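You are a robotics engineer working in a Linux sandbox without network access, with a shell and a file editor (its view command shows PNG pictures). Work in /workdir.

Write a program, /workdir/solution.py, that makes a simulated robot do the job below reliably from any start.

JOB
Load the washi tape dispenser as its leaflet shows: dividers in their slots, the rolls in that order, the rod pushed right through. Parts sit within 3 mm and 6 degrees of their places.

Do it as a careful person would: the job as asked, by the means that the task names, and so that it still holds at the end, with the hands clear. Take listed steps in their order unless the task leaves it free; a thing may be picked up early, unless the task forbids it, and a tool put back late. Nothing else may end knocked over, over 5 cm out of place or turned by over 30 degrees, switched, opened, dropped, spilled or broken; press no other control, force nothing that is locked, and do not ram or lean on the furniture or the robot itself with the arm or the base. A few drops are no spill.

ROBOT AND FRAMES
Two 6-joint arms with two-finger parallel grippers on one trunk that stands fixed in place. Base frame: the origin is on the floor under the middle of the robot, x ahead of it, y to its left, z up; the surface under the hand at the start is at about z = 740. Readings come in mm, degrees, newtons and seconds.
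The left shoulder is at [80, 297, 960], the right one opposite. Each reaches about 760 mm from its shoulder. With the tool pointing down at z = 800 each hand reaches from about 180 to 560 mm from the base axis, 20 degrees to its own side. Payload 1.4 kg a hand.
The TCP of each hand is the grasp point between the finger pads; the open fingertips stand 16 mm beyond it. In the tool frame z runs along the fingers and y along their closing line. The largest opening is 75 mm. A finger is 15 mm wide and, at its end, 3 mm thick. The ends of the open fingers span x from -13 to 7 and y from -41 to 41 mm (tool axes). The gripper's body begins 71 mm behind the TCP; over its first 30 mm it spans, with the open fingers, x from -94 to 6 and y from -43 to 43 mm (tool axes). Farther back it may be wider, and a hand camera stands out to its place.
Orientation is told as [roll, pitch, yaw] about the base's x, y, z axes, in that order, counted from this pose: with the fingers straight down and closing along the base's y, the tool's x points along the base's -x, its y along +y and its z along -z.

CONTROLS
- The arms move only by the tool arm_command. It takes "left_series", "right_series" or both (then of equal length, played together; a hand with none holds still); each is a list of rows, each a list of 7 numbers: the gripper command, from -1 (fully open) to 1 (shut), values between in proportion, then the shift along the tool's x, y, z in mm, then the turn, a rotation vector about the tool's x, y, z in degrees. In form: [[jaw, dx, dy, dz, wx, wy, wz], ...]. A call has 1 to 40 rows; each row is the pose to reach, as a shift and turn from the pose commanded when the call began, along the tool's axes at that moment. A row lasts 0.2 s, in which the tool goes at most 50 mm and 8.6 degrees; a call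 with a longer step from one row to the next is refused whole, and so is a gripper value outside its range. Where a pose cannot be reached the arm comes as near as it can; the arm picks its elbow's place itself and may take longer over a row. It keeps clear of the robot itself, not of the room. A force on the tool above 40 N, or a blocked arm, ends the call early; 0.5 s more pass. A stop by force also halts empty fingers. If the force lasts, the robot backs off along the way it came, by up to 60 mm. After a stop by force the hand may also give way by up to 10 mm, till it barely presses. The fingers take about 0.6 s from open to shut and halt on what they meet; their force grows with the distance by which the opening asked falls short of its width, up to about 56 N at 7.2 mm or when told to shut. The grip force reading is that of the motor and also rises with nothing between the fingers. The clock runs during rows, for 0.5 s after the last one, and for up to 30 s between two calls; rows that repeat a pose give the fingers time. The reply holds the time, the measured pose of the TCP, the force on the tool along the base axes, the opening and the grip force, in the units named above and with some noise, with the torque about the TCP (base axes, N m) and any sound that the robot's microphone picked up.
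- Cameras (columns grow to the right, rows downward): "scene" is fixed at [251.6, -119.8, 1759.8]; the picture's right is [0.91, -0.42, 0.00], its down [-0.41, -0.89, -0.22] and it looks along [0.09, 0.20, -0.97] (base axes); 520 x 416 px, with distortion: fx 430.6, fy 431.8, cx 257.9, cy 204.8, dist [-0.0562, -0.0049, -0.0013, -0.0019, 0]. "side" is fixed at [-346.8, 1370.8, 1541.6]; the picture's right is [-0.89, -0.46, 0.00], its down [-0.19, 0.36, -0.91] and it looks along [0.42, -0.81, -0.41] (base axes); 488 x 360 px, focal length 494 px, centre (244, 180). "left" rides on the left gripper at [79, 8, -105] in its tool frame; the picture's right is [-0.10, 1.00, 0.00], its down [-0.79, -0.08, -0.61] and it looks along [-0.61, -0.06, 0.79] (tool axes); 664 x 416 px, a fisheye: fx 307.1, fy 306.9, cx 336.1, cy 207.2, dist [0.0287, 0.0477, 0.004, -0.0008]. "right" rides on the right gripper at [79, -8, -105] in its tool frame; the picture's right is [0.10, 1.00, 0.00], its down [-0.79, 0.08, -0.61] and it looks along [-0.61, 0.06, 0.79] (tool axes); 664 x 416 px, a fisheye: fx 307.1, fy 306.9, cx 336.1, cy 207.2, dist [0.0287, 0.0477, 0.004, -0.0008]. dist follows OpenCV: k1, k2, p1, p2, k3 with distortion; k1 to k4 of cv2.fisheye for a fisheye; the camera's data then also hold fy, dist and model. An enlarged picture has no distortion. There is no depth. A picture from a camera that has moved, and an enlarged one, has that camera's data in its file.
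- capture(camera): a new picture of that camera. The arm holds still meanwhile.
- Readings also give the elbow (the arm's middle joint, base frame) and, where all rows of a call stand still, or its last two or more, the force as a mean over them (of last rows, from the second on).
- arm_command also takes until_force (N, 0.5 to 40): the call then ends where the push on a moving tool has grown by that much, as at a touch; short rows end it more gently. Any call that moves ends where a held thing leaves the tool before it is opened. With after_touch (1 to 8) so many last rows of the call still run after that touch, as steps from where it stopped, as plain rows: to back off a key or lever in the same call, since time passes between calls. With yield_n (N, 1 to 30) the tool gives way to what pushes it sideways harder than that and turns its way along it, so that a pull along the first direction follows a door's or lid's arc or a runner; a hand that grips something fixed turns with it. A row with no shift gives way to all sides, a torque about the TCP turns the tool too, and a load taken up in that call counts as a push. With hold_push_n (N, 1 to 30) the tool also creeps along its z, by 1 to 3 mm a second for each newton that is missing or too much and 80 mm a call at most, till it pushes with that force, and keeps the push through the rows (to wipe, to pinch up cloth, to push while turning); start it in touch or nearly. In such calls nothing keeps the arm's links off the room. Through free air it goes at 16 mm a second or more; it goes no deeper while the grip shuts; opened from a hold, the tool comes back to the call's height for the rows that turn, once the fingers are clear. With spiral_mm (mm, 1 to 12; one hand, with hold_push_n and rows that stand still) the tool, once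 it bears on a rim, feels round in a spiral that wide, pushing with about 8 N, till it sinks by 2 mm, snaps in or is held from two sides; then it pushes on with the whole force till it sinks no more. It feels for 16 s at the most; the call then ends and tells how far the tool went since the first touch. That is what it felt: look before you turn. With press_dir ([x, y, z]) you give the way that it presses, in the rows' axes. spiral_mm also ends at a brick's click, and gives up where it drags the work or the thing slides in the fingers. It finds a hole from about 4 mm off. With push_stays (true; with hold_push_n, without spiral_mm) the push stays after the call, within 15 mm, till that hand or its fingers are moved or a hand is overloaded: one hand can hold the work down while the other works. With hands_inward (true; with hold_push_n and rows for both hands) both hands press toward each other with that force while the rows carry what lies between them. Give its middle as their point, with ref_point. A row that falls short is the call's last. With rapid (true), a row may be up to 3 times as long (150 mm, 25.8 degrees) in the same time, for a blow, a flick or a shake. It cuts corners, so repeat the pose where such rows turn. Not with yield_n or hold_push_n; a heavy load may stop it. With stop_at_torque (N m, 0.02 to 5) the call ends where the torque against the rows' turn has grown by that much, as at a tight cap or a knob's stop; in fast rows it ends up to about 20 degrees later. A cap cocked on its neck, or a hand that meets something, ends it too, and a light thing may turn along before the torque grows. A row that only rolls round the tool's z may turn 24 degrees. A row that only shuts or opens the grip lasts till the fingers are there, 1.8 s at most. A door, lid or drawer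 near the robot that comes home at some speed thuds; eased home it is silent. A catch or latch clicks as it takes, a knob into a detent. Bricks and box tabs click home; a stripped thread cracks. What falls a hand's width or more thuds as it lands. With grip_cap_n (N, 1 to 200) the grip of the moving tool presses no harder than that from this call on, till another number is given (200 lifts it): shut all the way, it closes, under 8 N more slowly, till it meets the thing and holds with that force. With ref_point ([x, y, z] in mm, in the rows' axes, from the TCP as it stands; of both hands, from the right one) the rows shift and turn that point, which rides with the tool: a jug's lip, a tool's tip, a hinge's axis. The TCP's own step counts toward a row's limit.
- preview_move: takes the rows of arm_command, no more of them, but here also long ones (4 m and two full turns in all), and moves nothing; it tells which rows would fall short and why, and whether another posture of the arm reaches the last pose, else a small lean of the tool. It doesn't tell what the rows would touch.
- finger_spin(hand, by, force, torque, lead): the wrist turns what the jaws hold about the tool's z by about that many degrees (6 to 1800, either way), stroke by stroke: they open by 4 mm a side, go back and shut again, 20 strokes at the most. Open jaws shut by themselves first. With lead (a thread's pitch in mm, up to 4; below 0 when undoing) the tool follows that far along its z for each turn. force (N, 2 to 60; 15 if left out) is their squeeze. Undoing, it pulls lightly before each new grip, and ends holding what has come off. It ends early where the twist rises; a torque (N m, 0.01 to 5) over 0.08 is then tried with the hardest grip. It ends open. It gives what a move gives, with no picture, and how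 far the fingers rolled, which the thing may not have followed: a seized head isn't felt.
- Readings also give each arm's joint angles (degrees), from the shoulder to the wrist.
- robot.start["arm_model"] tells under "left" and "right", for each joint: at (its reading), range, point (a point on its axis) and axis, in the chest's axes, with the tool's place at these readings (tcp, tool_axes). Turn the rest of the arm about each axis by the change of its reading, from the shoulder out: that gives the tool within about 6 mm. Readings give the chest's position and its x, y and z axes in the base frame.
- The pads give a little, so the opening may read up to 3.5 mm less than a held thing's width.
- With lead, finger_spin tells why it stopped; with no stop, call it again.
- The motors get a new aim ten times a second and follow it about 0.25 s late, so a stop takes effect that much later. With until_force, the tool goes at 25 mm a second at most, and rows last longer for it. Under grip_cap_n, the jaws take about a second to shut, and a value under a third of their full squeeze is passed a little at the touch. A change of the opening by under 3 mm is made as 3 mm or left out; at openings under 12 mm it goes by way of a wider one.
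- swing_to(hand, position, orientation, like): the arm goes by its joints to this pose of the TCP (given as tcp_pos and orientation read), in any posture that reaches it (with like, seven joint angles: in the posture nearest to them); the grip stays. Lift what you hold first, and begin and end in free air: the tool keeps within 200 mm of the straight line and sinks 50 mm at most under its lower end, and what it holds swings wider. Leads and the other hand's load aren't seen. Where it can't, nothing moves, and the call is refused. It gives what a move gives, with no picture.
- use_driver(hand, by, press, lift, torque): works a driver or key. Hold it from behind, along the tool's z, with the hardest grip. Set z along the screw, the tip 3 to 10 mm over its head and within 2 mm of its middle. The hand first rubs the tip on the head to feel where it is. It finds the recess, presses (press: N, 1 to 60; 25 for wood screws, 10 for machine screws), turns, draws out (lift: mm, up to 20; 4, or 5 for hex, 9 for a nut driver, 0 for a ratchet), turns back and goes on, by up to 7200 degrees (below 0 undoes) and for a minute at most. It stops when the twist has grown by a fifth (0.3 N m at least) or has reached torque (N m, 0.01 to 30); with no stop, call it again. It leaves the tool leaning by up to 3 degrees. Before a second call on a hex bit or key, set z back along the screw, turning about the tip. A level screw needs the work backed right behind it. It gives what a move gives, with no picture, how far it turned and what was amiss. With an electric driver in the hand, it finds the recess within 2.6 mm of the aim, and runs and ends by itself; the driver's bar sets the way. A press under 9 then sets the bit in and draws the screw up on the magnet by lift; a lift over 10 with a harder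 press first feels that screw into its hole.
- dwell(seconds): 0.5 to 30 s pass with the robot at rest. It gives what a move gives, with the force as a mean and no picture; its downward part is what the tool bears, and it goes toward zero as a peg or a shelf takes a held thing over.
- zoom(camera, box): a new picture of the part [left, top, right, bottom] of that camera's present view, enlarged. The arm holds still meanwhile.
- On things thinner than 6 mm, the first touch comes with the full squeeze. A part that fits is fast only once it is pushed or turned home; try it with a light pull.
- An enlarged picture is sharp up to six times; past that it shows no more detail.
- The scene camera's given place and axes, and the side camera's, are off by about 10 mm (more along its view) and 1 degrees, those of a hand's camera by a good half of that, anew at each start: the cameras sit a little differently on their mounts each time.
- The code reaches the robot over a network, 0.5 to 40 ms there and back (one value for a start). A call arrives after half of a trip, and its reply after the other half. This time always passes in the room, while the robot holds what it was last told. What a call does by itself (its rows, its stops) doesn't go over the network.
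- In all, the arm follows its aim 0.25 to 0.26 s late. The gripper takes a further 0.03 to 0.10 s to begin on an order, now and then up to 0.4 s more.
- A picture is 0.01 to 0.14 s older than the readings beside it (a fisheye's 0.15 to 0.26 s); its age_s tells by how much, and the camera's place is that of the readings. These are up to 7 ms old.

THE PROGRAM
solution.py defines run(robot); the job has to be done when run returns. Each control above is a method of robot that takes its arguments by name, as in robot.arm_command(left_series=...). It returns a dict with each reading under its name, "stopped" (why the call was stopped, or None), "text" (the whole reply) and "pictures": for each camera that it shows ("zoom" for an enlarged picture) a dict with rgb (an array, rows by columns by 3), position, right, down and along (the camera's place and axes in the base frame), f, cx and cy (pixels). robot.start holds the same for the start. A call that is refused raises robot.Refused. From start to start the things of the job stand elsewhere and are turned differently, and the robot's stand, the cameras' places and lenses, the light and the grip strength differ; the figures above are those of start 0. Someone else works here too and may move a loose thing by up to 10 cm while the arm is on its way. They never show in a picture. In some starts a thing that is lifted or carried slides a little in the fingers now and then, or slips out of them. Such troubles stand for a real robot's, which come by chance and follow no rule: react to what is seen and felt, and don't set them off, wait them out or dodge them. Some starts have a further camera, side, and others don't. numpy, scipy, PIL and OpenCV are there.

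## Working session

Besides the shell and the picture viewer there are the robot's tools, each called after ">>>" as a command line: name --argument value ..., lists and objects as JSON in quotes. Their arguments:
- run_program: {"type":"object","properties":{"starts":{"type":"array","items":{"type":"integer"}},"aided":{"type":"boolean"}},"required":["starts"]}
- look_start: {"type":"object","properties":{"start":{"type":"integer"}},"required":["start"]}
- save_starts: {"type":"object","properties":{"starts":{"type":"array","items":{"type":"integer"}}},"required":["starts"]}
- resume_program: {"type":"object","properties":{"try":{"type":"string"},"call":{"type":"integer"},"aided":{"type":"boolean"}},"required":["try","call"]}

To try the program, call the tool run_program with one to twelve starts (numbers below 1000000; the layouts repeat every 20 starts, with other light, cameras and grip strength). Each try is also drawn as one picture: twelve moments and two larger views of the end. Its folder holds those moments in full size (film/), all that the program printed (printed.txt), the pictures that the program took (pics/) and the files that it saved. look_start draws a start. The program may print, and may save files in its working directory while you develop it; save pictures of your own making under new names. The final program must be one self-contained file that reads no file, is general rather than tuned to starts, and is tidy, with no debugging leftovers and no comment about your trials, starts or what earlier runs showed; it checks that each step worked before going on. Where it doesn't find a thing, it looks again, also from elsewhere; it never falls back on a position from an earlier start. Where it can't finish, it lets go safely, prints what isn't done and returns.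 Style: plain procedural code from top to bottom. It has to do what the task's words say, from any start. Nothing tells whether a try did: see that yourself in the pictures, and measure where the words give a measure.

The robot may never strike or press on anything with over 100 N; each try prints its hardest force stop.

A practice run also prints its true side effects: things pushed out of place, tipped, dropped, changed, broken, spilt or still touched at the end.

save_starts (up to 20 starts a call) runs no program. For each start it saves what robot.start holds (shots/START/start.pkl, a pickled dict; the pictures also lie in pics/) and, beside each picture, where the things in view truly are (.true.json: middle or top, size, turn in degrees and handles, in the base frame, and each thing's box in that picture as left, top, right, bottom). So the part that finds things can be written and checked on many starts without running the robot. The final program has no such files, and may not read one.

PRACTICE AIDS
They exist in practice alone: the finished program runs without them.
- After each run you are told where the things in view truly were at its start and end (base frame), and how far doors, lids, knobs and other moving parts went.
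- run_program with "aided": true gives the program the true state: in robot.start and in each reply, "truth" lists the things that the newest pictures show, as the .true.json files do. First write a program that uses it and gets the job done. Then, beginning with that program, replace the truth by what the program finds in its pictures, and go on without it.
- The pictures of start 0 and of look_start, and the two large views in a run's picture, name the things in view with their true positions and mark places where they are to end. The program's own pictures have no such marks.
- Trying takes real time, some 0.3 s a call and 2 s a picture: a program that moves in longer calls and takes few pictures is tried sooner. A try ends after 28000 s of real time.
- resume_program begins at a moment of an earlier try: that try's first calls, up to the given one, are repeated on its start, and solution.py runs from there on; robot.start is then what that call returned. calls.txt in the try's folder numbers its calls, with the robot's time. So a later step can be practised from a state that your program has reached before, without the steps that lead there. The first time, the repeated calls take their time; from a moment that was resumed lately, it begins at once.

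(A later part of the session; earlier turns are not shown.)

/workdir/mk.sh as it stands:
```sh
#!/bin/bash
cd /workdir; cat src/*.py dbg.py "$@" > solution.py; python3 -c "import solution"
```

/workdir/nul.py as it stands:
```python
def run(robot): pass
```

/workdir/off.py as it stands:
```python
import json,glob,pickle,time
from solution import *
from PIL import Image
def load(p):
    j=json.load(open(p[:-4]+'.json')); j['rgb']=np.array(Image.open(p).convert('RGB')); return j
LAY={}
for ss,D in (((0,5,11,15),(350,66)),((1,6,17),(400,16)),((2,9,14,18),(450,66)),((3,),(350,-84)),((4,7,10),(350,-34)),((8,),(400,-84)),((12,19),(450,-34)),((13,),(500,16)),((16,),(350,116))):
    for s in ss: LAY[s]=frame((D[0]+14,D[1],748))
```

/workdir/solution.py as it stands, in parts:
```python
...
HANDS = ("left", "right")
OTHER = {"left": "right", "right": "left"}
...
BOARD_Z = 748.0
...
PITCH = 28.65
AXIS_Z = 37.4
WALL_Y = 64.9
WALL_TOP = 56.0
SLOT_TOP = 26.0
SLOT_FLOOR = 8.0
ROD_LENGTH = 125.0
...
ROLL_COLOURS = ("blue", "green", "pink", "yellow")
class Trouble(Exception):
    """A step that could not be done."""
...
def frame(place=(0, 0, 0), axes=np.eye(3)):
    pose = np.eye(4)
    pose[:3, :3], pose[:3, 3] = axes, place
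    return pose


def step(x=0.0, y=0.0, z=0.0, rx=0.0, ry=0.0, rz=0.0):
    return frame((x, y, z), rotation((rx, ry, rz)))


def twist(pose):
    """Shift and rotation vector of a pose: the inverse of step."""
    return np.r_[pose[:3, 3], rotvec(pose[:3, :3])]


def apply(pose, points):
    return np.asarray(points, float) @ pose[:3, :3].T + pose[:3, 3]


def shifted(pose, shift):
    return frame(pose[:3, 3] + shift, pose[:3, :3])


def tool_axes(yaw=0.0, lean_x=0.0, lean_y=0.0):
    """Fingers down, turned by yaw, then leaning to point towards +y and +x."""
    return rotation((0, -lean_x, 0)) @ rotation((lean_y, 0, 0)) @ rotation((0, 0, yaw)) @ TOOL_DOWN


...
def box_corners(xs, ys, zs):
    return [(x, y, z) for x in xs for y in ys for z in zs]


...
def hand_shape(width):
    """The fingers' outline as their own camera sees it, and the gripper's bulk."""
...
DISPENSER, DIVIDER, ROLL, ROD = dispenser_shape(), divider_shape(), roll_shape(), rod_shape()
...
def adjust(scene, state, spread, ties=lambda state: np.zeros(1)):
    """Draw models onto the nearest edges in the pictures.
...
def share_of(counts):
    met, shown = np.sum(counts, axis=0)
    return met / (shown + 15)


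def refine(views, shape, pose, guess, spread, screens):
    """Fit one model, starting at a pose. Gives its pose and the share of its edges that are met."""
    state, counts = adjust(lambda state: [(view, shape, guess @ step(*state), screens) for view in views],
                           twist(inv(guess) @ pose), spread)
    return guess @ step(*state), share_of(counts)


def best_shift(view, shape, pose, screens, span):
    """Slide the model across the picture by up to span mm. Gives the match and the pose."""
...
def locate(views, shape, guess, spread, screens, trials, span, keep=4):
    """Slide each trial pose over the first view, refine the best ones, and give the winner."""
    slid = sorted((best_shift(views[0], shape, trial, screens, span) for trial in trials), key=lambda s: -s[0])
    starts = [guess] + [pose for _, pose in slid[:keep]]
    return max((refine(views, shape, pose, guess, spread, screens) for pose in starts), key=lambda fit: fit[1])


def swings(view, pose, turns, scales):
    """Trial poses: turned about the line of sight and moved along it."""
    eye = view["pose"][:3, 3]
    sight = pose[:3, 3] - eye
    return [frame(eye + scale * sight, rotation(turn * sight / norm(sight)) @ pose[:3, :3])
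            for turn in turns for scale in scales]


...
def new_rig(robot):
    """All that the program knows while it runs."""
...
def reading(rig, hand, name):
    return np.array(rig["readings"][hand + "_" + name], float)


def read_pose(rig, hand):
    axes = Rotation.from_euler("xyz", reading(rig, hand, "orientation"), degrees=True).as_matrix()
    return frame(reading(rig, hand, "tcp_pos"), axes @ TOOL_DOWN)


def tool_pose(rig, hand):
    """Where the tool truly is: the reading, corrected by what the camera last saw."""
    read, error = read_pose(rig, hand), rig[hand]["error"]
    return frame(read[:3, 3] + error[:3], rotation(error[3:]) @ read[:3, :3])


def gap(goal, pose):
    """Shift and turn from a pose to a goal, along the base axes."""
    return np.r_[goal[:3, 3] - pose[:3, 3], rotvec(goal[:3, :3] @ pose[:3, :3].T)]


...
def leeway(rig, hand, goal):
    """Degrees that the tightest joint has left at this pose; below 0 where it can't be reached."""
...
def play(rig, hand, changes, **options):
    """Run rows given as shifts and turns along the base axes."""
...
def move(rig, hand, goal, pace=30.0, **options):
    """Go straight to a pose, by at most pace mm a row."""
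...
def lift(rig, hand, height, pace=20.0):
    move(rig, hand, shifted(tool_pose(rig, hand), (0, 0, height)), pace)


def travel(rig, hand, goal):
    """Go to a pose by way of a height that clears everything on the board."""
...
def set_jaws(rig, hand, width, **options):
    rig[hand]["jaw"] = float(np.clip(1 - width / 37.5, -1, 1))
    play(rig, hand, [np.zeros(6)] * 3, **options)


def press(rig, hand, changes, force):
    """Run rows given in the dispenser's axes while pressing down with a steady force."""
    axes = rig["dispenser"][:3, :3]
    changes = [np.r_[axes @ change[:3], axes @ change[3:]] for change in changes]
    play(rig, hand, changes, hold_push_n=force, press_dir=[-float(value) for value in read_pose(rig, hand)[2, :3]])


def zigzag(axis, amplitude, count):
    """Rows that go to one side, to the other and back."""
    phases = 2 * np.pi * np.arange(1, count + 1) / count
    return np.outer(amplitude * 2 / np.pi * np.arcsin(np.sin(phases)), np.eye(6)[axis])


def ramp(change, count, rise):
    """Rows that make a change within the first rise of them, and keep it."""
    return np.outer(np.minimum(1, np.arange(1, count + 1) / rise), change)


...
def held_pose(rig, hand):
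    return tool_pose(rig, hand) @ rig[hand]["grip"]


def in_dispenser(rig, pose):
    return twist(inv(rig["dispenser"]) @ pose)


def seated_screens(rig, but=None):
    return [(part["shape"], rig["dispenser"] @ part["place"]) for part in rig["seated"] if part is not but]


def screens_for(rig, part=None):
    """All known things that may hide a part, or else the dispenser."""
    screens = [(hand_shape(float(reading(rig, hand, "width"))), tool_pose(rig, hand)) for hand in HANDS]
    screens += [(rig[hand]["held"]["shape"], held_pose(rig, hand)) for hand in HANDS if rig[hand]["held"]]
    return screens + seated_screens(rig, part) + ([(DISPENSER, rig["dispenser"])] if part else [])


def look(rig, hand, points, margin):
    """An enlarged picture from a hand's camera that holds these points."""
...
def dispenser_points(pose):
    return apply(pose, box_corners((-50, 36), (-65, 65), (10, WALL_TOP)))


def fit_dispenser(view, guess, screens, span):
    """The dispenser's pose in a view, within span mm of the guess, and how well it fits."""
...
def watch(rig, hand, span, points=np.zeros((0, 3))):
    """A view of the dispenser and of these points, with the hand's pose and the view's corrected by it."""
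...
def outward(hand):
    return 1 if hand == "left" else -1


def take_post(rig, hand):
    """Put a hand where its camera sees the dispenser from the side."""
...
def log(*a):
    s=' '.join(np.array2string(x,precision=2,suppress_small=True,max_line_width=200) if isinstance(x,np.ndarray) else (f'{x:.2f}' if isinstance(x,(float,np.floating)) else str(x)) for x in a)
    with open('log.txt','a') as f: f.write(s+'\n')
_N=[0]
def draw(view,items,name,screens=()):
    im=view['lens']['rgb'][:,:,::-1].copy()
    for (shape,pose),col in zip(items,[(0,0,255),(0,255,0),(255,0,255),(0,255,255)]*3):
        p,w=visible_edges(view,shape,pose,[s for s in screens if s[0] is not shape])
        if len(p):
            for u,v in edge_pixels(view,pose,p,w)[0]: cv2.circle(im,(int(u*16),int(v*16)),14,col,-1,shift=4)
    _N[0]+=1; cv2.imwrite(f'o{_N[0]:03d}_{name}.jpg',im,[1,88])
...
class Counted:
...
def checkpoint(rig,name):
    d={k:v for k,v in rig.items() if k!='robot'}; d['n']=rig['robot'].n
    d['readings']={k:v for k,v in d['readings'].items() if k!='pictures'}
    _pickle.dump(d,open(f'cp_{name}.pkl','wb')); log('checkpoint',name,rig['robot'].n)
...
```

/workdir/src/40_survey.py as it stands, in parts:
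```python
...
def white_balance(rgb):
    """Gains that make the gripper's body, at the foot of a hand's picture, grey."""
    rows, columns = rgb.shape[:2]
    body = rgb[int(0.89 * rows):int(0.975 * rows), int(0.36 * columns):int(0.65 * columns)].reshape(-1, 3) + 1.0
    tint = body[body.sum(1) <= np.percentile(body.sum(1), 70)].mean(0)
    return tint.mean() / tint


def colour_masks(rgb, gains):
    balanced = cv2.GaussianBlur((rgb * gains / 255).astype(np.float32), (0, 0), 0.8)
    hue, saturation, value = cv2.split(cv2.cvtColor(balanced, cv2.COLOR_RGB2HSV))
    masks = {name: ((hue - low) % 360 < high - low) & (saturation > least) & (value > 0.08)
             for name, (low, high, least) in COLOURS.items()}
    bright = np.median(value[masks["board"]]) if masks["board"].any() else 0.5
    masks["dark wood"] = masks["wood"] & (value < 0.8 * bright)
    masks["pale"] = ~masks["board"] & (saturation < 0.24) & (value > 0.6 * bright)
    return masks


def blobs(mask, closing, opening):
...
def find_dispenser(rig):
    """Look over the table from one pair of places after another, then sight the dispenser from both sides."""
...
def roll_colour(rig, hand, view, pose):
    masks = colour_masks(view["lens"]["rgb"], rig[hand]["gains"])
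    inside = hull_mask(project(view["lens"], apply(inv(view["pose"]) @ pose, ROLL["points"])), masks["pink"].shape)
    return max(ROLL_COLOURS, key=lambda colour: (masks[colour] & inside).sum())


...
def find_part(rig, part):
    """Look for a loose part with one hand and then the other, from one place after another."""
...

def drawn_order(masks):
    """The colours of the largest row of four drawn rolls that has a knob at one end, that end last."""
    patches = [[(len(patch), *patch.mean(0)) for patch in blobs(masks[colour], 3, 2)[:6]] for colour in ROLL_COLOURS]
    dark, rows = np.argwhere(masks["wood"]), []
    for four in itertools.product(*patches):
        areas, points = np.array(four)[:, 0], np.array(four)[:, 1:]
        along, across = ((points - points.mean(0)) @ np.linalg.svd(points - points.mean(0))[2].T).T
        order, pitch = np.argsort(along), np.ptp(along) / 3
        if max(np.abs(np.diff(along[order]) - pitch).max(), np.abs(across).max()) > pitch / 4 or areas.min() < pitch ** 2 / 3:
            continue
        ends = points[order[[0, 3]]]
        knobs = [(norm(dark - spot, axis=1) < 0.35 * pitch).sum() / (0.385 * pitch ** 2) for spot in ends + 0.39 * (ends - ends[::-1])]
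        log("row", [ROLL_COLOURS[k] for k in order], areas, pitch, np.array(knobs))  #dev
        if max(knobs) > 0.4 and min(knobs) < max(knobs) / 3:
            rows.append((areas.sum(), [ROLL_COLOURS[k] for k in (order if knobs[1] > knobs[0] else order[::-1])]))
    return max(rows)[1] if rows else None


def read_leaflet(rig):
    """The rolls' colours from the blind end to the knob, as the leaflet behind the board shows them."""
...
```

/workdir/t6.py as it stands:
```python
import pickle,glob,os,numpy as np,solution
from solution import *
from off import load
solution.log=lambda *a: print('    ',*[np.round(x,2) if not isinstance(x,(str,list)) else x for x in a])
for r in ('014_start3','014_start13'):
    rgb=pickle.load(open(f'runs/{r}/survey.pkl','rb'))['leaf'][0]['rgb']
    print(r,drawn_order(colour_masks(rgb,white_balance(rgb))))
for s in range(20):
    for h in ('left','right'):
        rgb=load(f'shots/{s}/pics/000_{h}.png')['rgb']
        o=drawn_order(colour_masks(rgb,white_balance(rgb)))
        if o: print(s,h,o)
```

```bash
cd /workdir && python3 - <<'E'
def sub(path, old, new, count=1):
    s=open(path).read()
    assert old in s, (path, old)
    open(path,'w').write(s.replace(old,new,count))
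f='src/40_survey.py'
sub(f,'''    dark, rows = np.argwhere(masks["wood"]), []
''','''    wood, paper, rows = np.argwhere(masks["wood"]), np.argwhere(masks["pale"]), []
''')
sub(f,'''        knobs = [(norm(dark - spot, axis=1) < 0.35 * pitch).sum() / (0.385 * pitch ** 2) for spot in ends + 0.39 * (ends - ends[::-1])]
        log("row", [ROLL_COLOURS[k] for k in order], areas, pitch, np.array(knobs))  #dev
        if max(knobs) > 0.4 and min(knobs) < max(knobs) / 3:
''','''        knobs = [cover(wood, spot, 0.35 * pitch) for spot in ends + 0.42 * (ends - ends[::-1])]
        log("row", [ROLL_COLOURS[k] for k in order], areas, pitch, np.array(knobs), cover(paper, points.mean(0), 4 * pitch))  #dev
        if max(knobs) > max(0.25, 3 * min(knobs)) and cover(paper, points.mean(0), 4 * pitch) > 0.35:
''')
sub(f,'''def drawn_order(''','''def cover(pixels, middle, radius):
    """The share of a disc that these pixels fill."""
    return (norm(pixels - middle, axis=1) < radius).sum() / (np.pi * radius ** 2)


def drawn_order(''')
E
./mk.sh nul.py; python3 t6.py | cut -c1-130
cat > src/50_parts.py <<'E'
# ---------------------------------------------------------------- holding and steering a part

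def new_divider():
    return {"name": "divider", "shape": DIVIDER, "hand": "right", "colour": "dark wood", "place": None,
            "middle": (0, 0, 24), "height": 24, "radius": 28, "turns": 180, "yaw step": 10,
            "thickness": 4, "opening": 22, "squeeze": 45, "aim": (2.5, 1.2, 2), "sway": (1.5, 1.5, 3),
            "play": (3, 0.7, 3, 1, 4, 1), "pivot": (0, 1, 0), "lead": (0, 0, 0)}


def new_roll(colour):
    return {"name": colour + " roll", "shape": ROLL, "hand": "left", "colour": colour, "place": None,
            "middle": (0, 0, 0), "height": 23, "radius": 25, "turns": 180, "yaw step": 10,
            "thickness": 20, "opening": 38, "squeeze": 20, "aim": (2.5, 2, 1.3), "sway": (1.5, 0.01, 3),
            "play": (3, 1, 3, 1.5, 0.01, 1.5), "pivot": (0, 0, 0), "lead": (0, 0, 0)}


def new_rod():
    return {"name": "rod", "shape": ROD, "hand": "right", "colour": "wood", "place": None, "depth": None,
            "middle": (0, 52.5, 0), "height": 18, "radius": 72, "turns": 360, "yaw step": 4,
            "thickness": 24, "opening": 36, "squeeze": 45, "aim": (1.5, 2, 1.5), "sway": (1.5, 0.01, 3),
            "play": (1, 3, 3, 4, 0.01, 2), "pivot": (1, 0, 0), "lead": (0, ROD_LENGTH, 0)}


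def check_hold(rig, hand):
    part = rig[hand]["held"]
    if not 0.55 * part["thickness"] < reading(rig, hand, "width") < part["thickness"] + 5:
        raise Trouble("the " + part["name"] + " is not in the fingers")


def sight_held(rig, hand, span=4, holes=()):
    """Fit a hand and its load to both hands' pictures, the load's axis passing the holes at these y.

    Gives the load's twist in the dispenser's frame.
    """
    check_hold(rig, hand)
    part, tool, grip = rig[hand]["held"], tool_pose(rig, hand), rig[hand]["grip"]
    shape, dispenser, seated = part["shape"], rig["dispenser"], seated_screens(rig)
    points = apply(tool @ grip, shape["points"])
    side = watch(rig, OTHER[hand], 5, points)
    own = look(rig, hand, np.vstack([dispenser_points(dispenser), points]), 25 if span > 10 else 5)
    fingers = hand_shape(float(reading(rig, hand, "width")))

    def load_pose(state):
        return tool @ step(*state[:6]) @ grip @ step(*state[6:])

    def scene(state):
        moved, pose = tool @ step(*state[:6]), load_pose(state)
        view, screens = dict(own, pose=moved @ rig[hand]["mount"]), seated + [(fingers, moved)]
        return [(view, DISPENSER, dispenser, screens + [(shape, pose)]),
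                (view, shape, pose, screens + [(DISPENSER, dispenser)]),
                (side, shape, pose, screens + [(DISPENSER, dispenser)])]

    def ties(state):
        middles = apply(inv(load_pose(state)) @ dispenser, np.reshape([(0, y, AXIS_Z) for y in holes], (-1, 3)))
        return middles[:, ::2].ravel() / 0.06

    def best_fit(starts, slack):
        spread = np.r_[[span / 2] * 3, [span / 5] * 3, np.multiply(part["play"], slack)]
        fits = [adjust(scene, start, spread, ties) for start in starts]
        return max(fits, key=lambda fit: sum(share_of([count]) for count in fit[1]))

    def state_of(moved):
        return np.r_[twist(inv(tool) @ moved), np.zeros(6)]

    sightings = scene(np.zeros(12))
    by_own = dispenser @ inv(fit_dispenser(own, dispenser, sightings[0][3], span)[0]) @ tool
    by_side = best_shift(*sightings[2], span)[1] @ inv(grip)
    state, counts = best_fit([state_of(start) for start in (tool, by_own, by_side)], 1)
    if any(share_of([count]) < 0.42 and count[1] > 40 for count in counts[1:]):
        starts = [state]
        for start in (tool, by_own):
            view, _, guess, screens = scene(state_of(start))[1]
            trials = [guess @ step(0, 0, 0, *np.multiply(part["pivot"], turn)) for turn in range(-24, 25, 6)]
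            pose, _ = locate([side, view], shape, guess, np.multiply(part["play"], 4), screens, trials, 15, 3)
            starts.append(np.r_[twist(inv(tool) @ start), twist(inv(guess) @ pose)])
        state, counts = best_fit(starts, 4)
    found = load_pose(state)  #dev
    log("held", part["name"], side["share"], np.array([share_of([c]) for c in counts]), in_dispenser(rig, found @ frame(part["lead"])), "dT", state[:6].round(1), "dG", state[6:].round(1), "F", reading(rig, hand, "contact_force"), rig["readings"]["time_s"], _N[0] + 1)  #dev
    for k in (1, 2): draw(scene(state)[k][0], [(shape, found), (DISPENSER, dispenser)], "held", scene(state)[k][3] + [(shape, found)])  #dev
    if share_of(counts[1:]) < 0.3:
        raise Trouble("the " + part["name"] + " is not to be seen in the fingers")
    rig[hand]["error"] = gap(tool @ step(*state[:6]), read_pose(rig, hand))
    rig[hand]["grip"] = grip @ step(*state[6:])
    return in_dispenser(rig, held_pose(rig, hand))


def carry(rig, hand, place, pace=20.0):
    """Bring the held part to a pose given in the dispenser's frame."""
    move(rig, hand, rig["dispenser"] @ place @ inv(rig[hand]["grip"]), pace)
    check_hold(rig, hand)


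def steer(rig, hand, place, tolerance, tries=5):
    """Carry and look until the held part's leading point is at its place within the tolerances."""
    lead = frame(rig[hand]["held"]["lead"])
    for _ in range(tries):
        carry(rig, hand, place, 8)
        found = sight_held(rig, hand)
        if (np.abs(twist(step(*found) @ lead) - twist(place @ lead)) < tolerance).all():
            break
    return found


def sight_loose(rig, hand, part, span):
    """Find a loose part near where it was last seen, in this hand's own reckoning. Gives its pose."""
    guess = rig["dispenser"] @ part["place"]
    view = look(rig, hand, apply(guess, part["shape"]["points"]), 14 + 1.5 * span)
    screens = screens_for(rig, part)
    trials = swings(view, guess, (-4, 0, 4), (0.92, 0.96, 1, 1.04, 1.08)) if span > 6 else [guess]
    pose, share = locate([view], part["shape"], guess, (span, span, span, *part["sway"]), screens, trials, span)
    log("loose", part["name"], share, twist(inv(guess) @ pose), _N[0] + 1)  #dev
    draw(view, [(part["shape"], pose)], "loose", screens)  #dev
    if share < 0.42 or (part["shape"] is ROLL and roll_colour(rig, hand, view, pose) != part["colour"]):
        raise Trouble("the " + part["name"] + " is not where it was")
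    part["place"] = inv(rig["dispenser"]) @ pose
    return pose


def grip_part(rig, hand, part, grasp):
    grip = inv(tool_pose(rig, hand)) @ rig["dispenser"] @ part["place"]
    grip[1, 3] = inv(grasp)[1, 3]
    set_jaws(rig, hand, 0, grip_cap_n=part["squeeze"])
    log("closed", reading(rig, hand, "width"), reading(rig, hand, "grip_force"), rig["readings"]["time_s"])  #dev
    rig[hand].update(held=part, grip=grip)
    check_hold(rig, hand)


def pick(rig, hand, part, grasp):
    """Come down on a part under the camera's eye, grip it and lift it clear."""
    rig[hand]["jaw"] = 1 - part["opening"] / 37.5
    travel(rig, hand, shifted(rig["dispenser"] @ part["place"] @ grasp, (0, 0, 50)))
    pose = sight_loose(rig, hand, part, 20)
    move(rig, hand, shifted(pose @ grasp, (0, 0, 26)), 12)
    pose = sight_loose(rig, hand, part, 5)
    for _ in range(5):
        move(rig, hand, pose @ grasp, 9)
        pose = sight_loose(rig, hand, part, 4)
        miss = np.abs(inv(pose) @ tool_pose(rig, hand) - grasp)[:3, 3]
        if (miss < part["aim"]).all():
            break
    if miss.max() > 5:
        raise Trouble("the fingers do not get round the " + part["name"])
    grip_part(rig, hand, part, grasp)
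    lift(rig, hand, 24, 8)
    check_hold(rig, hand)
    lift(rig, hand, 48)


def fetch(rig, part, grasps, places, enough):
    """Have a part in a hand, by the first grasp that leaves the joints enough room. Gives the hand."""
    for hand in HANDS:
        if rig[hand]["held"] is part:
            return hand
    if part["place"] is None:
        find_part(rig, part)
    hand = "left" if part["place"][1, 3] > 0 and part["shape"] is not ROD else "right"
    poses = [rig["dispenser"] @ place for place in [part["place"], shifted(part["place"], (0, 0, 70))] + places]
    rooms = [min(leeway(rig, hand, pose @ grasp) for pose in poses) for grasp in grasps]
    log("rooms", np.array(rooms).round())  #dev
    if max(rooms) < -3:
        raise Trouble("the " + part["name"] + " is out of reach")
    take_post(rig, OTHER[hand])
    pick(rig, hand, part, grasps[int(np.argmax(np.minimum(rooms, enough)))])
    return hand


def let_go(rig, hand, width):
    rig[hand]["held"]["place"] = inv(rig["dispenser"]) @ held_pose(rig, hand)
    rig[hand]["held"] = None
    set_jaws(rig, hand, width)


def confirm_seat(rig, part, place, tolerance):
    """See with both hands that a part has come to rest at its place."""
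    guess = rig["dispenser"] @ place
    views = [watch(rig, hand, 6, apply(guess, part["shape"]["points"])) for hand in HANDS]
    trials = [shifted(guess, (0, 0, up)) for up in (0, 8, 16)]
    pose, share = locate(views, part["shape"], guess, (2, 3, 6, *part["sway"]), screens_for(rig, part), trials, 8)
    log("RESULT", part["name"], share, in_dispenser(rig, pose) - twist(place))  #dev
    for view in views: draw(view, [(part["shape"], pose), (DISPENSER, rig["dispenser"])], "seated", screens_for(rig, part) + [(part["shape"], pose)])  #dev
    part["place"] = inv(rig["dispenser"]) @ pose if share > 0.33 else None
    if share <= 0.33 or (np.abs(twist(part["place"]) - twist(place)) > tolerance).any():
        raise Trouble("the " + part["name"] + " does not sit at its place")
    rig["seated"].append(part)


# ---------------------------------------------------------------- dividers and rolls

LEANS = (25, 30, 35, 40, 45, 15, 5)


def set_divider(rig, part, y):
    """Feel one lower corner into the slot, then the other, and press the divider down."""
    grasps = [frame((2, 0, 41), tool_axes(0, lean)) for lean in LEANS]
    hand = fetch(rig, part, grasps, [step(0, y, SLOT_FLOOR), step(0, y, 72)], 18)
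    carry(rig, hand, step(0, y, 72))
    sight_held(rig, hand, 15)
    steer(rig, hand, step(-2.5, y, 60, ry=5), (3, 2, 3, 1.5, 2, 1.5))
    for attempt in range(4):
        found = steer(rig, hand, step(-2.7, y, 31, ry=5), (1.8, 2, 2, 1, 1.5, 0.8))
        sweep = zigzag(1, np.copysign(5 + attempt, y - found[1]), 30)
        press(rig, hand, np.vstack([np.zeros((6, 6)), sweep]), 2)
        found = sight_held(rig, hand)
        if 21.5 < found[2] < SLOT_TOP:
            press(rig, hand, ramp([3.5 - found[0], 0, 0, 0, 0, 0], 20, 8) + zigzag(1, 3 + attempt, 20), 2)
            found = sight_held(rig, hand)
        if found[2] < 21.5:
            break
    else:
        raise Trouble("the divider does not find its slot")
    for force in (3, 5, 8, 14, 22):
        upright = step(0, y, found[2]) @ inv(rig[hand]["grip"])
        change = gap(upright, inv(rig["dispenser"]) @ tool_pose(rig, hand)) * (1, 1, 0, 1, 1, 1)
        press(rig, hand, ramp(change, 16, 7) + zigzag(1, 2, 16), force)
        found = sight_held(rig, hand)
        if found[2] < SLOT_FLOOR + 0.9:
            break
    if found[2] > SLOT_FLOOR + 2:
        raise Trouble("the divider does not go down its slot")
    let_go(rig, hand, 15)
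    lift(rig, hand, 45, 10)
    confirm_seat(rig, part, step(0, y, SLOT_FLOOR), (2.5, 2.5, 2, 5, 5, 5))


def set_roll(rig, part, y):
    """Hold a roll by its rim, lower it between the dividers, and let it settle."""
    grasps = [frame((0, 0, 12), tool_axes(0, lean)) @ step(-3, 0, -16) for lean in LEANS]
    hand = fetch(rig, part, grasps, [step(0, y, 45), step(0, y, 95)], 18)
    carry(rig, hand, step(0, y, 95))
    sight_held(rig, hand, 15)
    steer(rig, hand, step(0, y, 84), (2, 1, 2.5, 1.2, 90, 1.2))
    carry(rig, hand, step(0, y, 70), 4)
    sight_held(rig, hand)
    tips = apply(inv(rig[hand]["grip"]), box_corners((-8.3, 6), (0,), (16,)))
    low = max(AXIS_Z + 1, WALL_TOP + 2 - tips[:, 2].min())
    steer(rig, hand, step(0, y, low + 5), (2, 2, 2.5, 2, 90, 2))
    found = steer(rig, hand, step(0, y, low), (2, 2, 1.5, 2, 90, 2), 2)
    if found[2] > low + 6 or abs(found[1] - y) > 4:
        raise Trouble("the " + part["name"] + " does not go down between the dividers")
    let_go(rig, hand, 26)
    lift(rig, hand, 40, 10)
    confirm_seat(rig, part, step(0, y, 37), (3, 3.5, 3, 6, 90, 6))


# ---------------------------------------------------------------- the rod

def rod_at(depth, spin=0.0):
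    """The rod's pose with its tip this far past the outside of the near wall."""
    return step(0, depth - WALL_Y - ROD_LENGTH, AXIS_Z, ry=spin)


def knob_grasp(lean, spin):
    return step(ry=spin) @ frame((0, -12, -5.5), tool_axes(90, 0, lean)) @ step(1, 0, -16)


def easiest_spin(rig, grasp, depths):
    """The turn about the rod's axis that leaves the joints most room at these depths."""
    upright = np.degrees(np.arctan2(grasp[0, 2], -grasp[2, 2]))
    return max((upright + turn for turn in (0, -12, 12, -24)), key=lambda spin: min(
        20, *(leeway(rig, "right", rig["dispenser"] @ rod_at(depth, spin) @ grasp) for depth in depths)))


def brace(rig):
    """Hook the left fingertips over the far wall and lean on it, so that the dispenser can't slide or tip."""
    tips = [rig["dispenser"] @ frame((0, 64.5, WALL_TOP - 1), tool_axes(0, lean, -25)) @ step(z=-16) for lean in (10, 20, 30)]
    tip = max(tips, key=lambda pose: min(20, leeway(rig, "left", pose)))
    rig["left"]["jaw"] = 1 - 6.5 / 37.5
    travel(rig, "left", tip @ step(z=-45))
    watch(rig, "left", 30)
    for back in (18, 7, 7, 7, 7):
        move(rig, "left", tip @ step(z=-back), 10)
        watch(rig, "left", 5)
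        if norm(twist(inv(tip) @ tool_pose(rig, "left"))[:3] + (0, 0, 7)) < 1.5:
            break
    rig["braced"] = True
    play(rig, "left", np.zeros((18, 6)), hold_push_n=25, push_stays=True)
    watch(rig, "left", 10)
    log("braced", twist(inv(tip) @ tool_pose(rig, "left")), reading(rig, "left", "contact_force"))  #dev
    if reading(rig, "left", "contact_force")[2] < 10 or norm(gap(tip, tool_pose(rig, "left"))[:3]) > 9:
        raise Trouble("the left hand has no hold on the dispenser")


def unbrace(rig):
    if rig["braced"]:
        rig["braced"] = False
        move(rig, "left", tool_pose(rig, "left") @ step(z=-50), 6)


def held_depth(rig, part):
    holes = [y for y in (-62, -PITCH, 0, PITCH) if y + 3 < (part["depth"] or 0) - WALL_Y]
    depth = sight_held(rig, "right", 6 if holes else 4, holes)[1] + WALL_Y + ROD_LENGTH
    part["depth"] = depth if depth > 5 else None
    return depth


def push_rod(rig, part, spin, goal, extra, most):
    """Push the rod to a depth and by some extra strokes, but with no more than most newtons at the mouth.

    The wrist bends under the load, so each stroke also sets the hand straight and gives way
    to side forces. In the end the load is taken off the arm.
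    """
    depth, gain = held_depth(rig, part), 0.0
    line = rig["dispenser"] @ rod_at(0, spin)
    axes, way, knob = (line @ inv(rig["right"]["grip"]))[:3, :3], line[:3, 1], (0, -10, 0)
    start, sent = tool_pose(rig, "right"), np.zeros(6)
    try:
        for _ in range(50):
            straight = frame(apply(line, knob) - axes @ apply(rig["right"]["grip"], knob), axes)
            change, force = gap(straight, tool_pose(rig, "right")), reading(rig, "right", "contact_force")
            change -= np.clip(change, -0.3, 0.3)
            if part["depth"]:
                change[:3] += 0.6 * (force - np.clip(force, -3, 3))
            change[:3] += way * (np.clip(min(2 * gain, goal - depth), 7, 14) - way @ change[:3])
            sent += change
            if play(rig, "right", ramp(change, 7, 6))["stopped"]:
                start, sent = None, None
                raise Trouble("the push on the rod was stopped")
            gain = held_depth(rig, part) - depth
            depth += gain
            push = -way @ reading(rig, "right", "contact_force")
            log("  push", depth, push, reading(rig, "left", "contact_force"))  #dev
            extra -= depth >= goal
            if extra < 0 or push > (most if depth < 2.5 else 32):
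                break
    finally:
        if start is not None:
            play(rig, "right", ramp(gap(tool_pose(rig, "right"), start) - sent, 12, 11))
    return depth


def sight_rod(rig, part, span):
    """See with the right hand how deep the rod lies, within span mm of what is known."""
    poses = [rig["dispenser"] @ rod_at(min(ROD_LENGTH, part["depth"] + off)) for off in range(-span, span + 1, 3)]
    view = watch(rig, "right", 10, apply(poses[0], box_corners((-12, 12), (-20,), (-12, 12))))
    screens = screens_for(rig, part)
    fits = [refine([view], ROD, pose, pose, (0.15, 3, 0.15, 0.1, 0.01, 0.1), screens) for pose in poses]
    pose, share = max(fits, key=lambda fit: fit[1])
    log("rod", share, in_dispenser(rig, pose @ step(0, ROD_LENGTH + WALL_Y)), _N[0] + 1)  #dev
    draw(view, [(ROD, pose), (DISPENSER, rig["dispenser"])], "rod", screens + [(ROD, pose)])  #dev
    if share < 0.3:
        raise Trouble("the rod is not to be seen in the dispenser")
    part["depth"] = in_dispenser(rig, pose)[1] + WALL_Y + ROD_LENGTH


def start_rod(rig, part):
    """Take the rod by its knob, leaning so that the camera sees its tip, and push it half way in."""
    grasps = [knob_grasp(lean, spin) for lean in (25, 20, 15, 10) for spin in (0, 12, -12, 24)]
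    fetch(rig, part, grasps, [], 7)
    spin = easiest_spin(rig, inv(rig["right"]["grip"]), (-20, 90))
    carry(rig, "right", shifted(rod_at(-22, spin), (0, 0, 50)))
    sight_held(rig, "right", 25)
    steer(rig, "right", rod_at(-12, spin), (2, 3, 2, 1.5, 90, 1.5))
    brace(rig)
    for x, z, most in ((0, 0, 16), (0, 0, 22), (0, -2, 22), (0, 2, 22), (0, 0, 30), (1.5, 0, 30), (-1.5, 0, 30)):
        steer(rig, "right", shifted(rod_at(-3, spin), (x, 0, z)), (1, 1.8, 1, 1.5, 90, 1.5), 7)
        if push_rod(rig, part, spin, 70, 0, most) > 5:
            return let_go(rig, "right", 40)
        carry(rig, "right", rod_at(-8, spin), 4)
        sight_held(rig, "right")
    raise Trouble("the rod does not find its hole")


def set_rod(rig, part, _):
    """Start the rod, take a new grip that clears the wall, and push the rod home."""
    if part["depth"] is None:
        start_rod(rig, part)
    grasp = knob_grasp(35, 0)
    spin = easiest_spin(rig, grasp, (part["depth"], ROD_LENGTH))
    if not rig["braced"]:
        rig["right"]["jaw"] = 1 - 40 / 37.5
        travel(rig, "right", rig["dispenser"] @ rod_at(part["depth"], spin) @ grasp @ step(z=-40))
        watch(rig, "right", 30)
        sight_rod(rig, part, 30)
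        brace(rig)
    for _ in range(4):
        move(rig, "right", rig["dispenser"] @ rod_at(part["depth"], spin) @ grasp, 6)
        sight_rod(rig, part, 9)
        part["place"] = rod_at(part["depth"], spin)
        if norm(gap(rig["dispenser"] @ part["place"] @ grasp, tool_pose(rig, "right"))[:3]) < 2:
            break
    grip_part(rig, "right", part, grasp)
    push_rod(rig, part, spin, ROD_LENGTH - 1.5, 2, 32)
    let_go(rig, "right", 44)
    move(rig, "right", tool_pose(rig, "right") @ step(z=-30), 8)
    unbrace(rig)
    sight_rod(rig, part, 15)
    log("RESULT rod", part["depth"])  #dev
    if part["depth"] < ROD_LENGTH - 1.8:
        raise Trouble("the rod is not right through")
    part["place"] = rod_at(part["depth"])
    rig["seated"].append(part)


E
cat > src/60_main.py <<'E'
# ---------------------------------------------------------------- the job

def back_off(rig):
    """Get both hands up and away after a step has failed. A part that is still held stays in its hand."""
    for hand in HANDS[::-1]:
        part, width = rig[hand]["held"], float(reading(rig, hand, "width"))
        if part and part.get("depth"):
            let_go(rig, hand, 44)
        elif part and not 0.55 * part["thickness"] < width < part["thickness"] + 5:
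            rig[hand]["held"], part["place"] = None, None
            set_jaws(rig, hand, max(width + 8, part["opening"]))
        elif part and part["shape"] is ROD:
            play(rig, hand, ramp(np.r_[-15 * rig["dispenser"][:3, 1], 0, 0, 0], 6, 5))
        rise = max(10, BOARD_Z + 160 - tool_pose(rig, hand)[2, 3])
        play(rig, hand, ramp([0, 0, rise, 0, 0, 0], 14, 13))
    rig["braced"] = False


def persist(rig, work, part, y):
    """Set a part; after a failure, get clear, look at the table anew and try again."""
    for attempt in range(5):
        try:
            if attempt:
                find_dispenser(rig)
            return work(rig, part, y)
        except Trouble as trouble:
            print(f"Setting the {part['name']} failed: {trouble}.")
            log("TROUBLE", trouble, rig["readings"]["time_s"], rig["robot"].n)  #dev
            if part["place"] is not None and norm(part["place"][:2, 3]) > 70:
                part["place"] = None
            back_off(rig)
    raise Trouble("the " + part["name"] + " could not be set")


def put_down(rig, hand):
    """Lower a held part onto the free board in front of the dispenser, and let go of it there."""
    spot = rig["dispenser"] @ step(-110, outward(hand) * 150, rig[hand]["held"]["height"]) @ frame(-np.array(rig[hand]["held"]["middle"]))
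    goal = spot @ inv(rig[hand]["grip"])
    travel(rig, hand, shifted(goal, (0, 0, 30)))
    move(rig, hand, shifted(goal, (0, 0, -30)), 4, until_force=6)
    let_go(rig, hand, 50)
    lift(rig, hand, 120)


def run(robot):
    robot = Counted(robot)  #dev
    rig = new_rig(robot)
    undone = ["reading the leaflet", "the dividers", "the rolls", "the rod"]
    try:
        find_dispenser(rig)
        order = read_leaflet(rig)
        undone.pop(0)
        for y in (PITCH, 0, -PITCH):
            persist(rig, set_divider, new_divider(), y)
        undone.pop(0)
        checkpoint(rig, "div")  #dev
        for colour, bay in zip(order, (1.5, 0.5, -0.5, -1.5)):
            persist(rig, set_roll, new_roll(colour), bay * PITCH)
        undone.pop(0)
        checkpoint(rig, "rolls")  #dev
        persist(rig, set_rod, new_rod(), 0)
        print("Done: the dispenser holds its dividers, the rolls", ", ".join(order), "and the rod.")
    except Trouble as trouble:
        print(f"Stopped, as {trouble}. Not done: {', '.join(undone)}.")
    for hand in HANDS:
        try:
            if rig[hand]["held"]:
                put_down(rig, hand)
            rig[hand]["jaw"] = -1.0
            lift(rig, hand, max(0, BOARD_Z + 180 - tool_pose(rig, hand)[2, 3]))
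        except Trouble as trouble:
            print(f"The {hand} hand could not get clear: {trouble}.")
E
cat > sm <<'E'
#!/bin/bash
# summary of the latest runs' logs
for s in "$@"; do d=$(ls -d /workdir/runs/*_start$s | tail -1); echo "== $d"; grep -E "^(RESULT|braced|TROUBLE|NOTE)" $d/log.txt | sed 's/  */ /g; s/\[ /[/g; s/ \]/]/g' | cut -c1-150; grep "  push" $d/log.txt | awk '{printf "%d:%d ", $2, $3} END {print ""}'; done
E
./mk.sh; python3 -m pyflakes solution.py 2>&1 | head
```

```text
     row ['blue', 'green', 'yellow', 'pink'] [134. 213. 254. 248.] 15.11 [0.91 0.  ] 0.84
014_start3 ['pink', 'yellow', 'green', 'blue']
     row ['blue', 'green', 'yellow', 'pink'] [149. 278. 335. 305.] 16.91 [0.49 0.  ] 0.35
     row ['blue', 'green', 'yellow', 'pink'] [ 45. 119. 138. 142.] 10.27 [0.12 0.  ] 0.28
014_start13 None
     row ['green', 'pink', 'blue', 'yellow'] [349. 633. 580. 270.] 27.31 [0.02 0.  ] 0.34
     row ['blue', 'green', 'yellow', 'pink'] [ 74. 146. 189. 200.] 12.79 [0.56 0.  ] 0.85
0 right ['pink', 'yellow', 'green', 'blue']
     row ['pink', 'yellow', 'green', 'blue'] [ 70. 127. 170. 163.] 12.18 [0.   0.44] 0.89
1 right ['pink', 'yellow', 'green', 'blue']
     row ['green', 'pink', 'blue', 'yellow'] [281. 568. 582. 331.] 27.1 [0.02 0.  ] 0.24
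     row ['green', 'pink', 'blue', 'yellow'] [257. 476. 392. 221.] 25.73 [0.04 0.  ] 0.43
     row ['green', 'pink', 'blue', 'yellow'] [379. 434. 534. 614.] 29.04 [0.   0.01] 0.26
     row ['yellow', 'blue', 'pink', 'green'] [286. 455. 506. 340.] 27.49 [0.   0.01] 0.28
     row ['pink', 'yellow', 'green', 'blue'] [ 42.  83. 104. 106.] 9.44 [0.  0.2] 0.26
     row ['yellow', 'blue', 'pink', 'green'] [355. 683. 712. 334.] 30.59 [0.   0.08] 0.36
     row ['yellow', 'blue', 'pink', 'green'] [402. 403. 466. 465.] 27.7 [0. 0.] 0.26
     row ['green', 'pink', 'blue', 'yellow'] [240. 492. 352. 245.] 26.69 [0.03 0.  ] 0.37
     row ['green', 'pink', 'blue', 'yellow'] [306. 568. 513. 295.] 27.81 [0.05 0.  ] 0.41
     row ['yellow', 'blue', 'pink', 'green'] [289. 572. 578. 338.] 26.97 [0.   0.02] 0.2
     row ['yellow', 'blue', 'pink', 'green'] [287. 351. 413. 399.] 27.13 [0. 0.] 0.28
python3.13: No module named pyflakes
```

```bash
cd /workdir && python3 - <<'E'
def sub(path, old, new, count=1):
    s=open(path).read()
    assert old in s, (path, old)
    open(path,'w').write(s.replace(old,new,count))
f='src/40_survey.py'
sub(f,'np.argwhere(masks["pale"]), []','np.argwhere(masks["paper"]), []')
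sub(f,'''    return masks

''','''    masks["paper"] = (saturation < 0.15) & (value > 0.3)
    return masks

''')
E
./mk.sh; python3 t6.py | cut -c1-130 | grep -v "\['green', 'pink" | head -12; python3 - <<'E'
import pickle,sys
sys.path.insert(0,'/workdir')
from solution import *
rgb=pickle.load(open('/workdir/runs/014_start13/survey.pkl','rb'))['leaf'][0]['rgb']
print(white_balance(rgb), rgb[100:120,260:290].reshape(-1,3).mean(0))
E
```

```text
     row ['blue', 'green', 'yellow', 'pink'] [134. 213. 254. 248.] 15.11 [0.91 0.  ] 0.76
014_start3 ['pink', 'yellow', 'green', 'blue']
     row ['blue', 'green', 'yellow', 'pink'] [149. 278. 335. 305.] 16.91 [0.49 0.  ] 0.77
     row ['blue', 'green', 'yellow', 'pink'] [ 45. 119. 138. 142.] 10.27 [0.12 0.  ] 0.81
014_start13 ['pink', 'yellow', 'green', 'blue']
     row ['blue', 'green', 'yellow', 'pink'] [ 74. 146. 189. 200.] 12.79 [0.56 0.  ] 0.74
0 right ['pink', 'yellow', 'green', 'blue']
     row ['pink', 'yellow', 'green', 'blue'] [ 70. 127. 170. 163.] 12.18 [0.   0.44] 0.76
1 right ['pink', 'yellow', 'green', 'blue']
     row ['yellow', 'blue', 'pink', 'green'] [286. 455. 506. 340.] 27.49 [0.   0.01] 0.12
     row ['pink', 'yellow', 'green', 'blue'] [ 42.  83. 104. 106.] 9.44 [0.  0.2] 0.75
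     row ['yellow', 'blue', 'pink', 'green'] [355. 683. 712. 334.] 30.59 [0.   0.08] 0.1
[0.91545555 0.99022997 1.11385708] [190.92333333 184.79833333 171.575     ]
```

>>> run_program --starts '[21,23,33]'

```text
start 21: the program ran to its end; ended at 1026 s after 832 calls; force stops 0; side effects: none; picture: runs/015_start21/film.png
truly, at the start (base frame, mm): wooden divider middle [434.0, -204.0, 772.0], turned -90.0 degrees; wooden divider middle [434.0, -244.0, 772.0], turned -90.0 degrees; wooden divider middle [434.0, -284.0, 772.0], turned -90.0 degrees; pink washi roll middle [404.0, 192.0, 771.0], turned 0.0 degrees; yellow washi roll middle [404.0, 296.0, 771.0], turned 0.0 degrees; green washi roll middle [404.0, 140.0, 771.0], turned 0.0 degrees; blue washi roll middle [404.0, 244.0, 771.0], turned 0.0 degrees; knobbed rod middle [299.0, -241.0, 766.0], turned 1.0 degrees; tape dispenser middle [400.0, 16.0, 776.0], turned -90.0 degrees; tape project board middle [384.0, -4.0, 753.0], turned -90.0 degrees; dispenser leaflet middle [663.0, 2.0, 873.0], turned -93.0 degrees
truly, at the end (base frame, mm): wooden divider middle [418.0, 39.0, 780.0], turned -91.0 degrees; wooden divider middle [416.0, -18.0, 780.0], turned -91.0 degrees; wooden divider middle [417.0, 11.0, 780.0], turned -91.0 degrees; pink washi roll middle [417.0, 54.0, 785.0], turned 0.0 degrees; yellow washi roll middle [417.0, 25.0, 785.0], turned 0.0 degrees; green washi roll middle [416.0, -3.0, 785.0], turned -1.0 degrees; blue washi roll middle [416.0, -32.0, 785.0], turned 179.0 degrees; knobbed rod middle [416.0, -55.0, 785.0], turned -105.0 degrees; tape dispenser middle [403.0, 11.0, 776.0], turned -91.0 degrees; tape project board middle [385.0, -5.0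, 753.0], turned -90.0 degrees; dispenser leaflet middle [663.0, 2.0, 873.0], turned -93.0 degrees
Setting the divider failed: the divider does not find its slot.
Setting the divider failed: the divider does not find its slot.
Setting the divider failed: the divider does not find its slot.
Setting the divider failed: the divider does not find its slot.
Setting the rod failed: the rod is not to be seen in the dispenser.
Setting the rod failed: the rod is not to be seen in the dispenser.
Setting the rod failed: the rod is not to be seen in the dispenser.
Setting the rod failed: the rod is not to be seen in the dispenser.
Setting the rod failed: the rod is not to be seen in the dispenser.
Stopped, as the rod could not be set. Not done: the rod.

start 23: the program ran to its end; ended at 476 s after 545 calls; force stops 0; side effects: none; picture: runs/015_start23/film.png
truly, at the start (base frame, mm): wooden divider middle [384.0, -304.0, 772.0], turned -90.0 degrees; wooden divider middle [384.0, -344.0, 772.0], turned -90.0 degrees; wooden divider middle [384.0, -384.0, 772.0], turned -90.0 degrees; pink washi roll middle [354.0, 92.0, 771.0], turned 0.0 degrees; yellow washi roll middle [354.0, 196.0, 771.0], turned 0.0 degrees; green washi roll middle [354.0, 40.0, 771.0], turned 0.0 degrees; blue washi roll middle [354.0, 144.0, 771.0], turned 0.0 degrees; knobbed rod middle [249.0, -341.0, 766.0], turned 1.0 degrees; tape dispenser middle [350.0, -84.0, 776.0], turned -90.0 degrees; tape project board middle [334.0, -104.0, 753.0], turned -90.0 degrees; dispenser leaflet middle [662.0, -58.0, 873.0], turned -99.0 degrees
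truly, at the end (base frame, mm): wooden divider middle [365.0, -113.0, 780.0], turned -90.0 degrees; wooden divider middle [365.0, -84.0, 780.0], turned -90.0 degrees; wooden divider middle [364.0, -55.0, 780.0], turned -90.0 degrees; pink washi roll middle [364.0, -41.0, 785.0], turned -180.0 degrees; yellow washi roll middle [365.0, -70.0, 785.0], turned 0.0 degrees; green washi roll middle [364.0, -99.0, 785.0], turned 179.0 degrees; blue washi roll middle [248.0, 62.0, 772.0], turned 0.0 degrees; knobbed rod middle [249.0, -341.0, 766.0], turned 1.0 degrees; tape dispenser middle [350.0, -84.0, 776.0], turned -90.0 degrees; tape project board middle [334.0, -104.0, 753.0], turned -90.0 degrees; dispenser leaflet middle [662.0, -58.0, 873.0], turned -99.0 degrees
Setting the blue roll failed: the blue roll does not go down between the dividers.
Setting the blue roll failed: the blue roll does not go down between the dividers.
Setting the blue roll failed: the blue roll does not go down between the dividers.
Setting the blue roll failed: the blue roll does not go down between the dividers.
Setting the blue roll failed: the blue roll does not go down between the dividers.
Stopped, as the blue roll could not be set. Not done: the rolls, the rod.

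start 33: the program ran to its end; ended at 667 s after 613 calls; force stops 0; side effects: none; picture: runs/015_start33/film.png
truly, at the start (base frame, mm): wooden divider middle [534.0, -204.0, 772.0], turned -90.0 degrees; wooden divider middle [534.0, -244.0, 772.0], turned -90.0 degrees; wooden divider middle [534.0, -284.0, 772.0], turned -90.0 degrees; pink washi roll middle [504.0, 192.0, 771.0], turned 0.0 degrees; yellow washi roll middle [504.0, 296.0, 771.0], turned 0.0 degrees; green washi roll middle [504.0, 140.0, 771.0], turned 0.0 degrees; blue washi roll middle [504.0, 244.0, 771.0], turned 0.0 degrees; knobbed rod middle [399.0, -241.0, 766.0], turned 1.0 degrees
truly, at the end (base frame, mm): wooden divider middle [518.0, 10.0, 780.0], turned -91.0 degrees; wooden divider middle [518.0, -18.0, 780.0], turned -91.0 degrees; wooden divider middle [519.0, 39.0, 780.0], turned -91.0 degrees; pink washi roll middle [519.0, 53.0, 785.0], turned -1.0 degrees; yellow washi roll middle [518.0, 23.0, 785.0], turned -1.0 degrees; green washi roll middle [518.0, -2.0, 785.0], turned -1.0 degrees; blue washi roll middle [518.0, -31.0, 785.0], turned -1.0 degrees; knobbed rod middle [517.0, -37.0, 785.0], turned -27.0 degrees; tape dispenser middle [504.0, 10.0, 776.0], turned -91.0 degrees; tape project board middle [485.0, -6.0, 753.0], turned -90.0 degrees; dispenser leaflet middle [769.0, 38.0, 873.0], turned -95.0 degrees
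Setting the rod failed: the push on the rod was stopped.
Setting the rod failed: the rod is not to be seen in the dispenser.
Setting the rod failed: the rod is not to be seen in the dispenser.
Setting the rod failed: the rod is not to be seen in the dispenser.
Setting the rod failed: the rod is not to be seen in the dispenser.
Stopped, as the rod could not be set. Not done: the rod.
```

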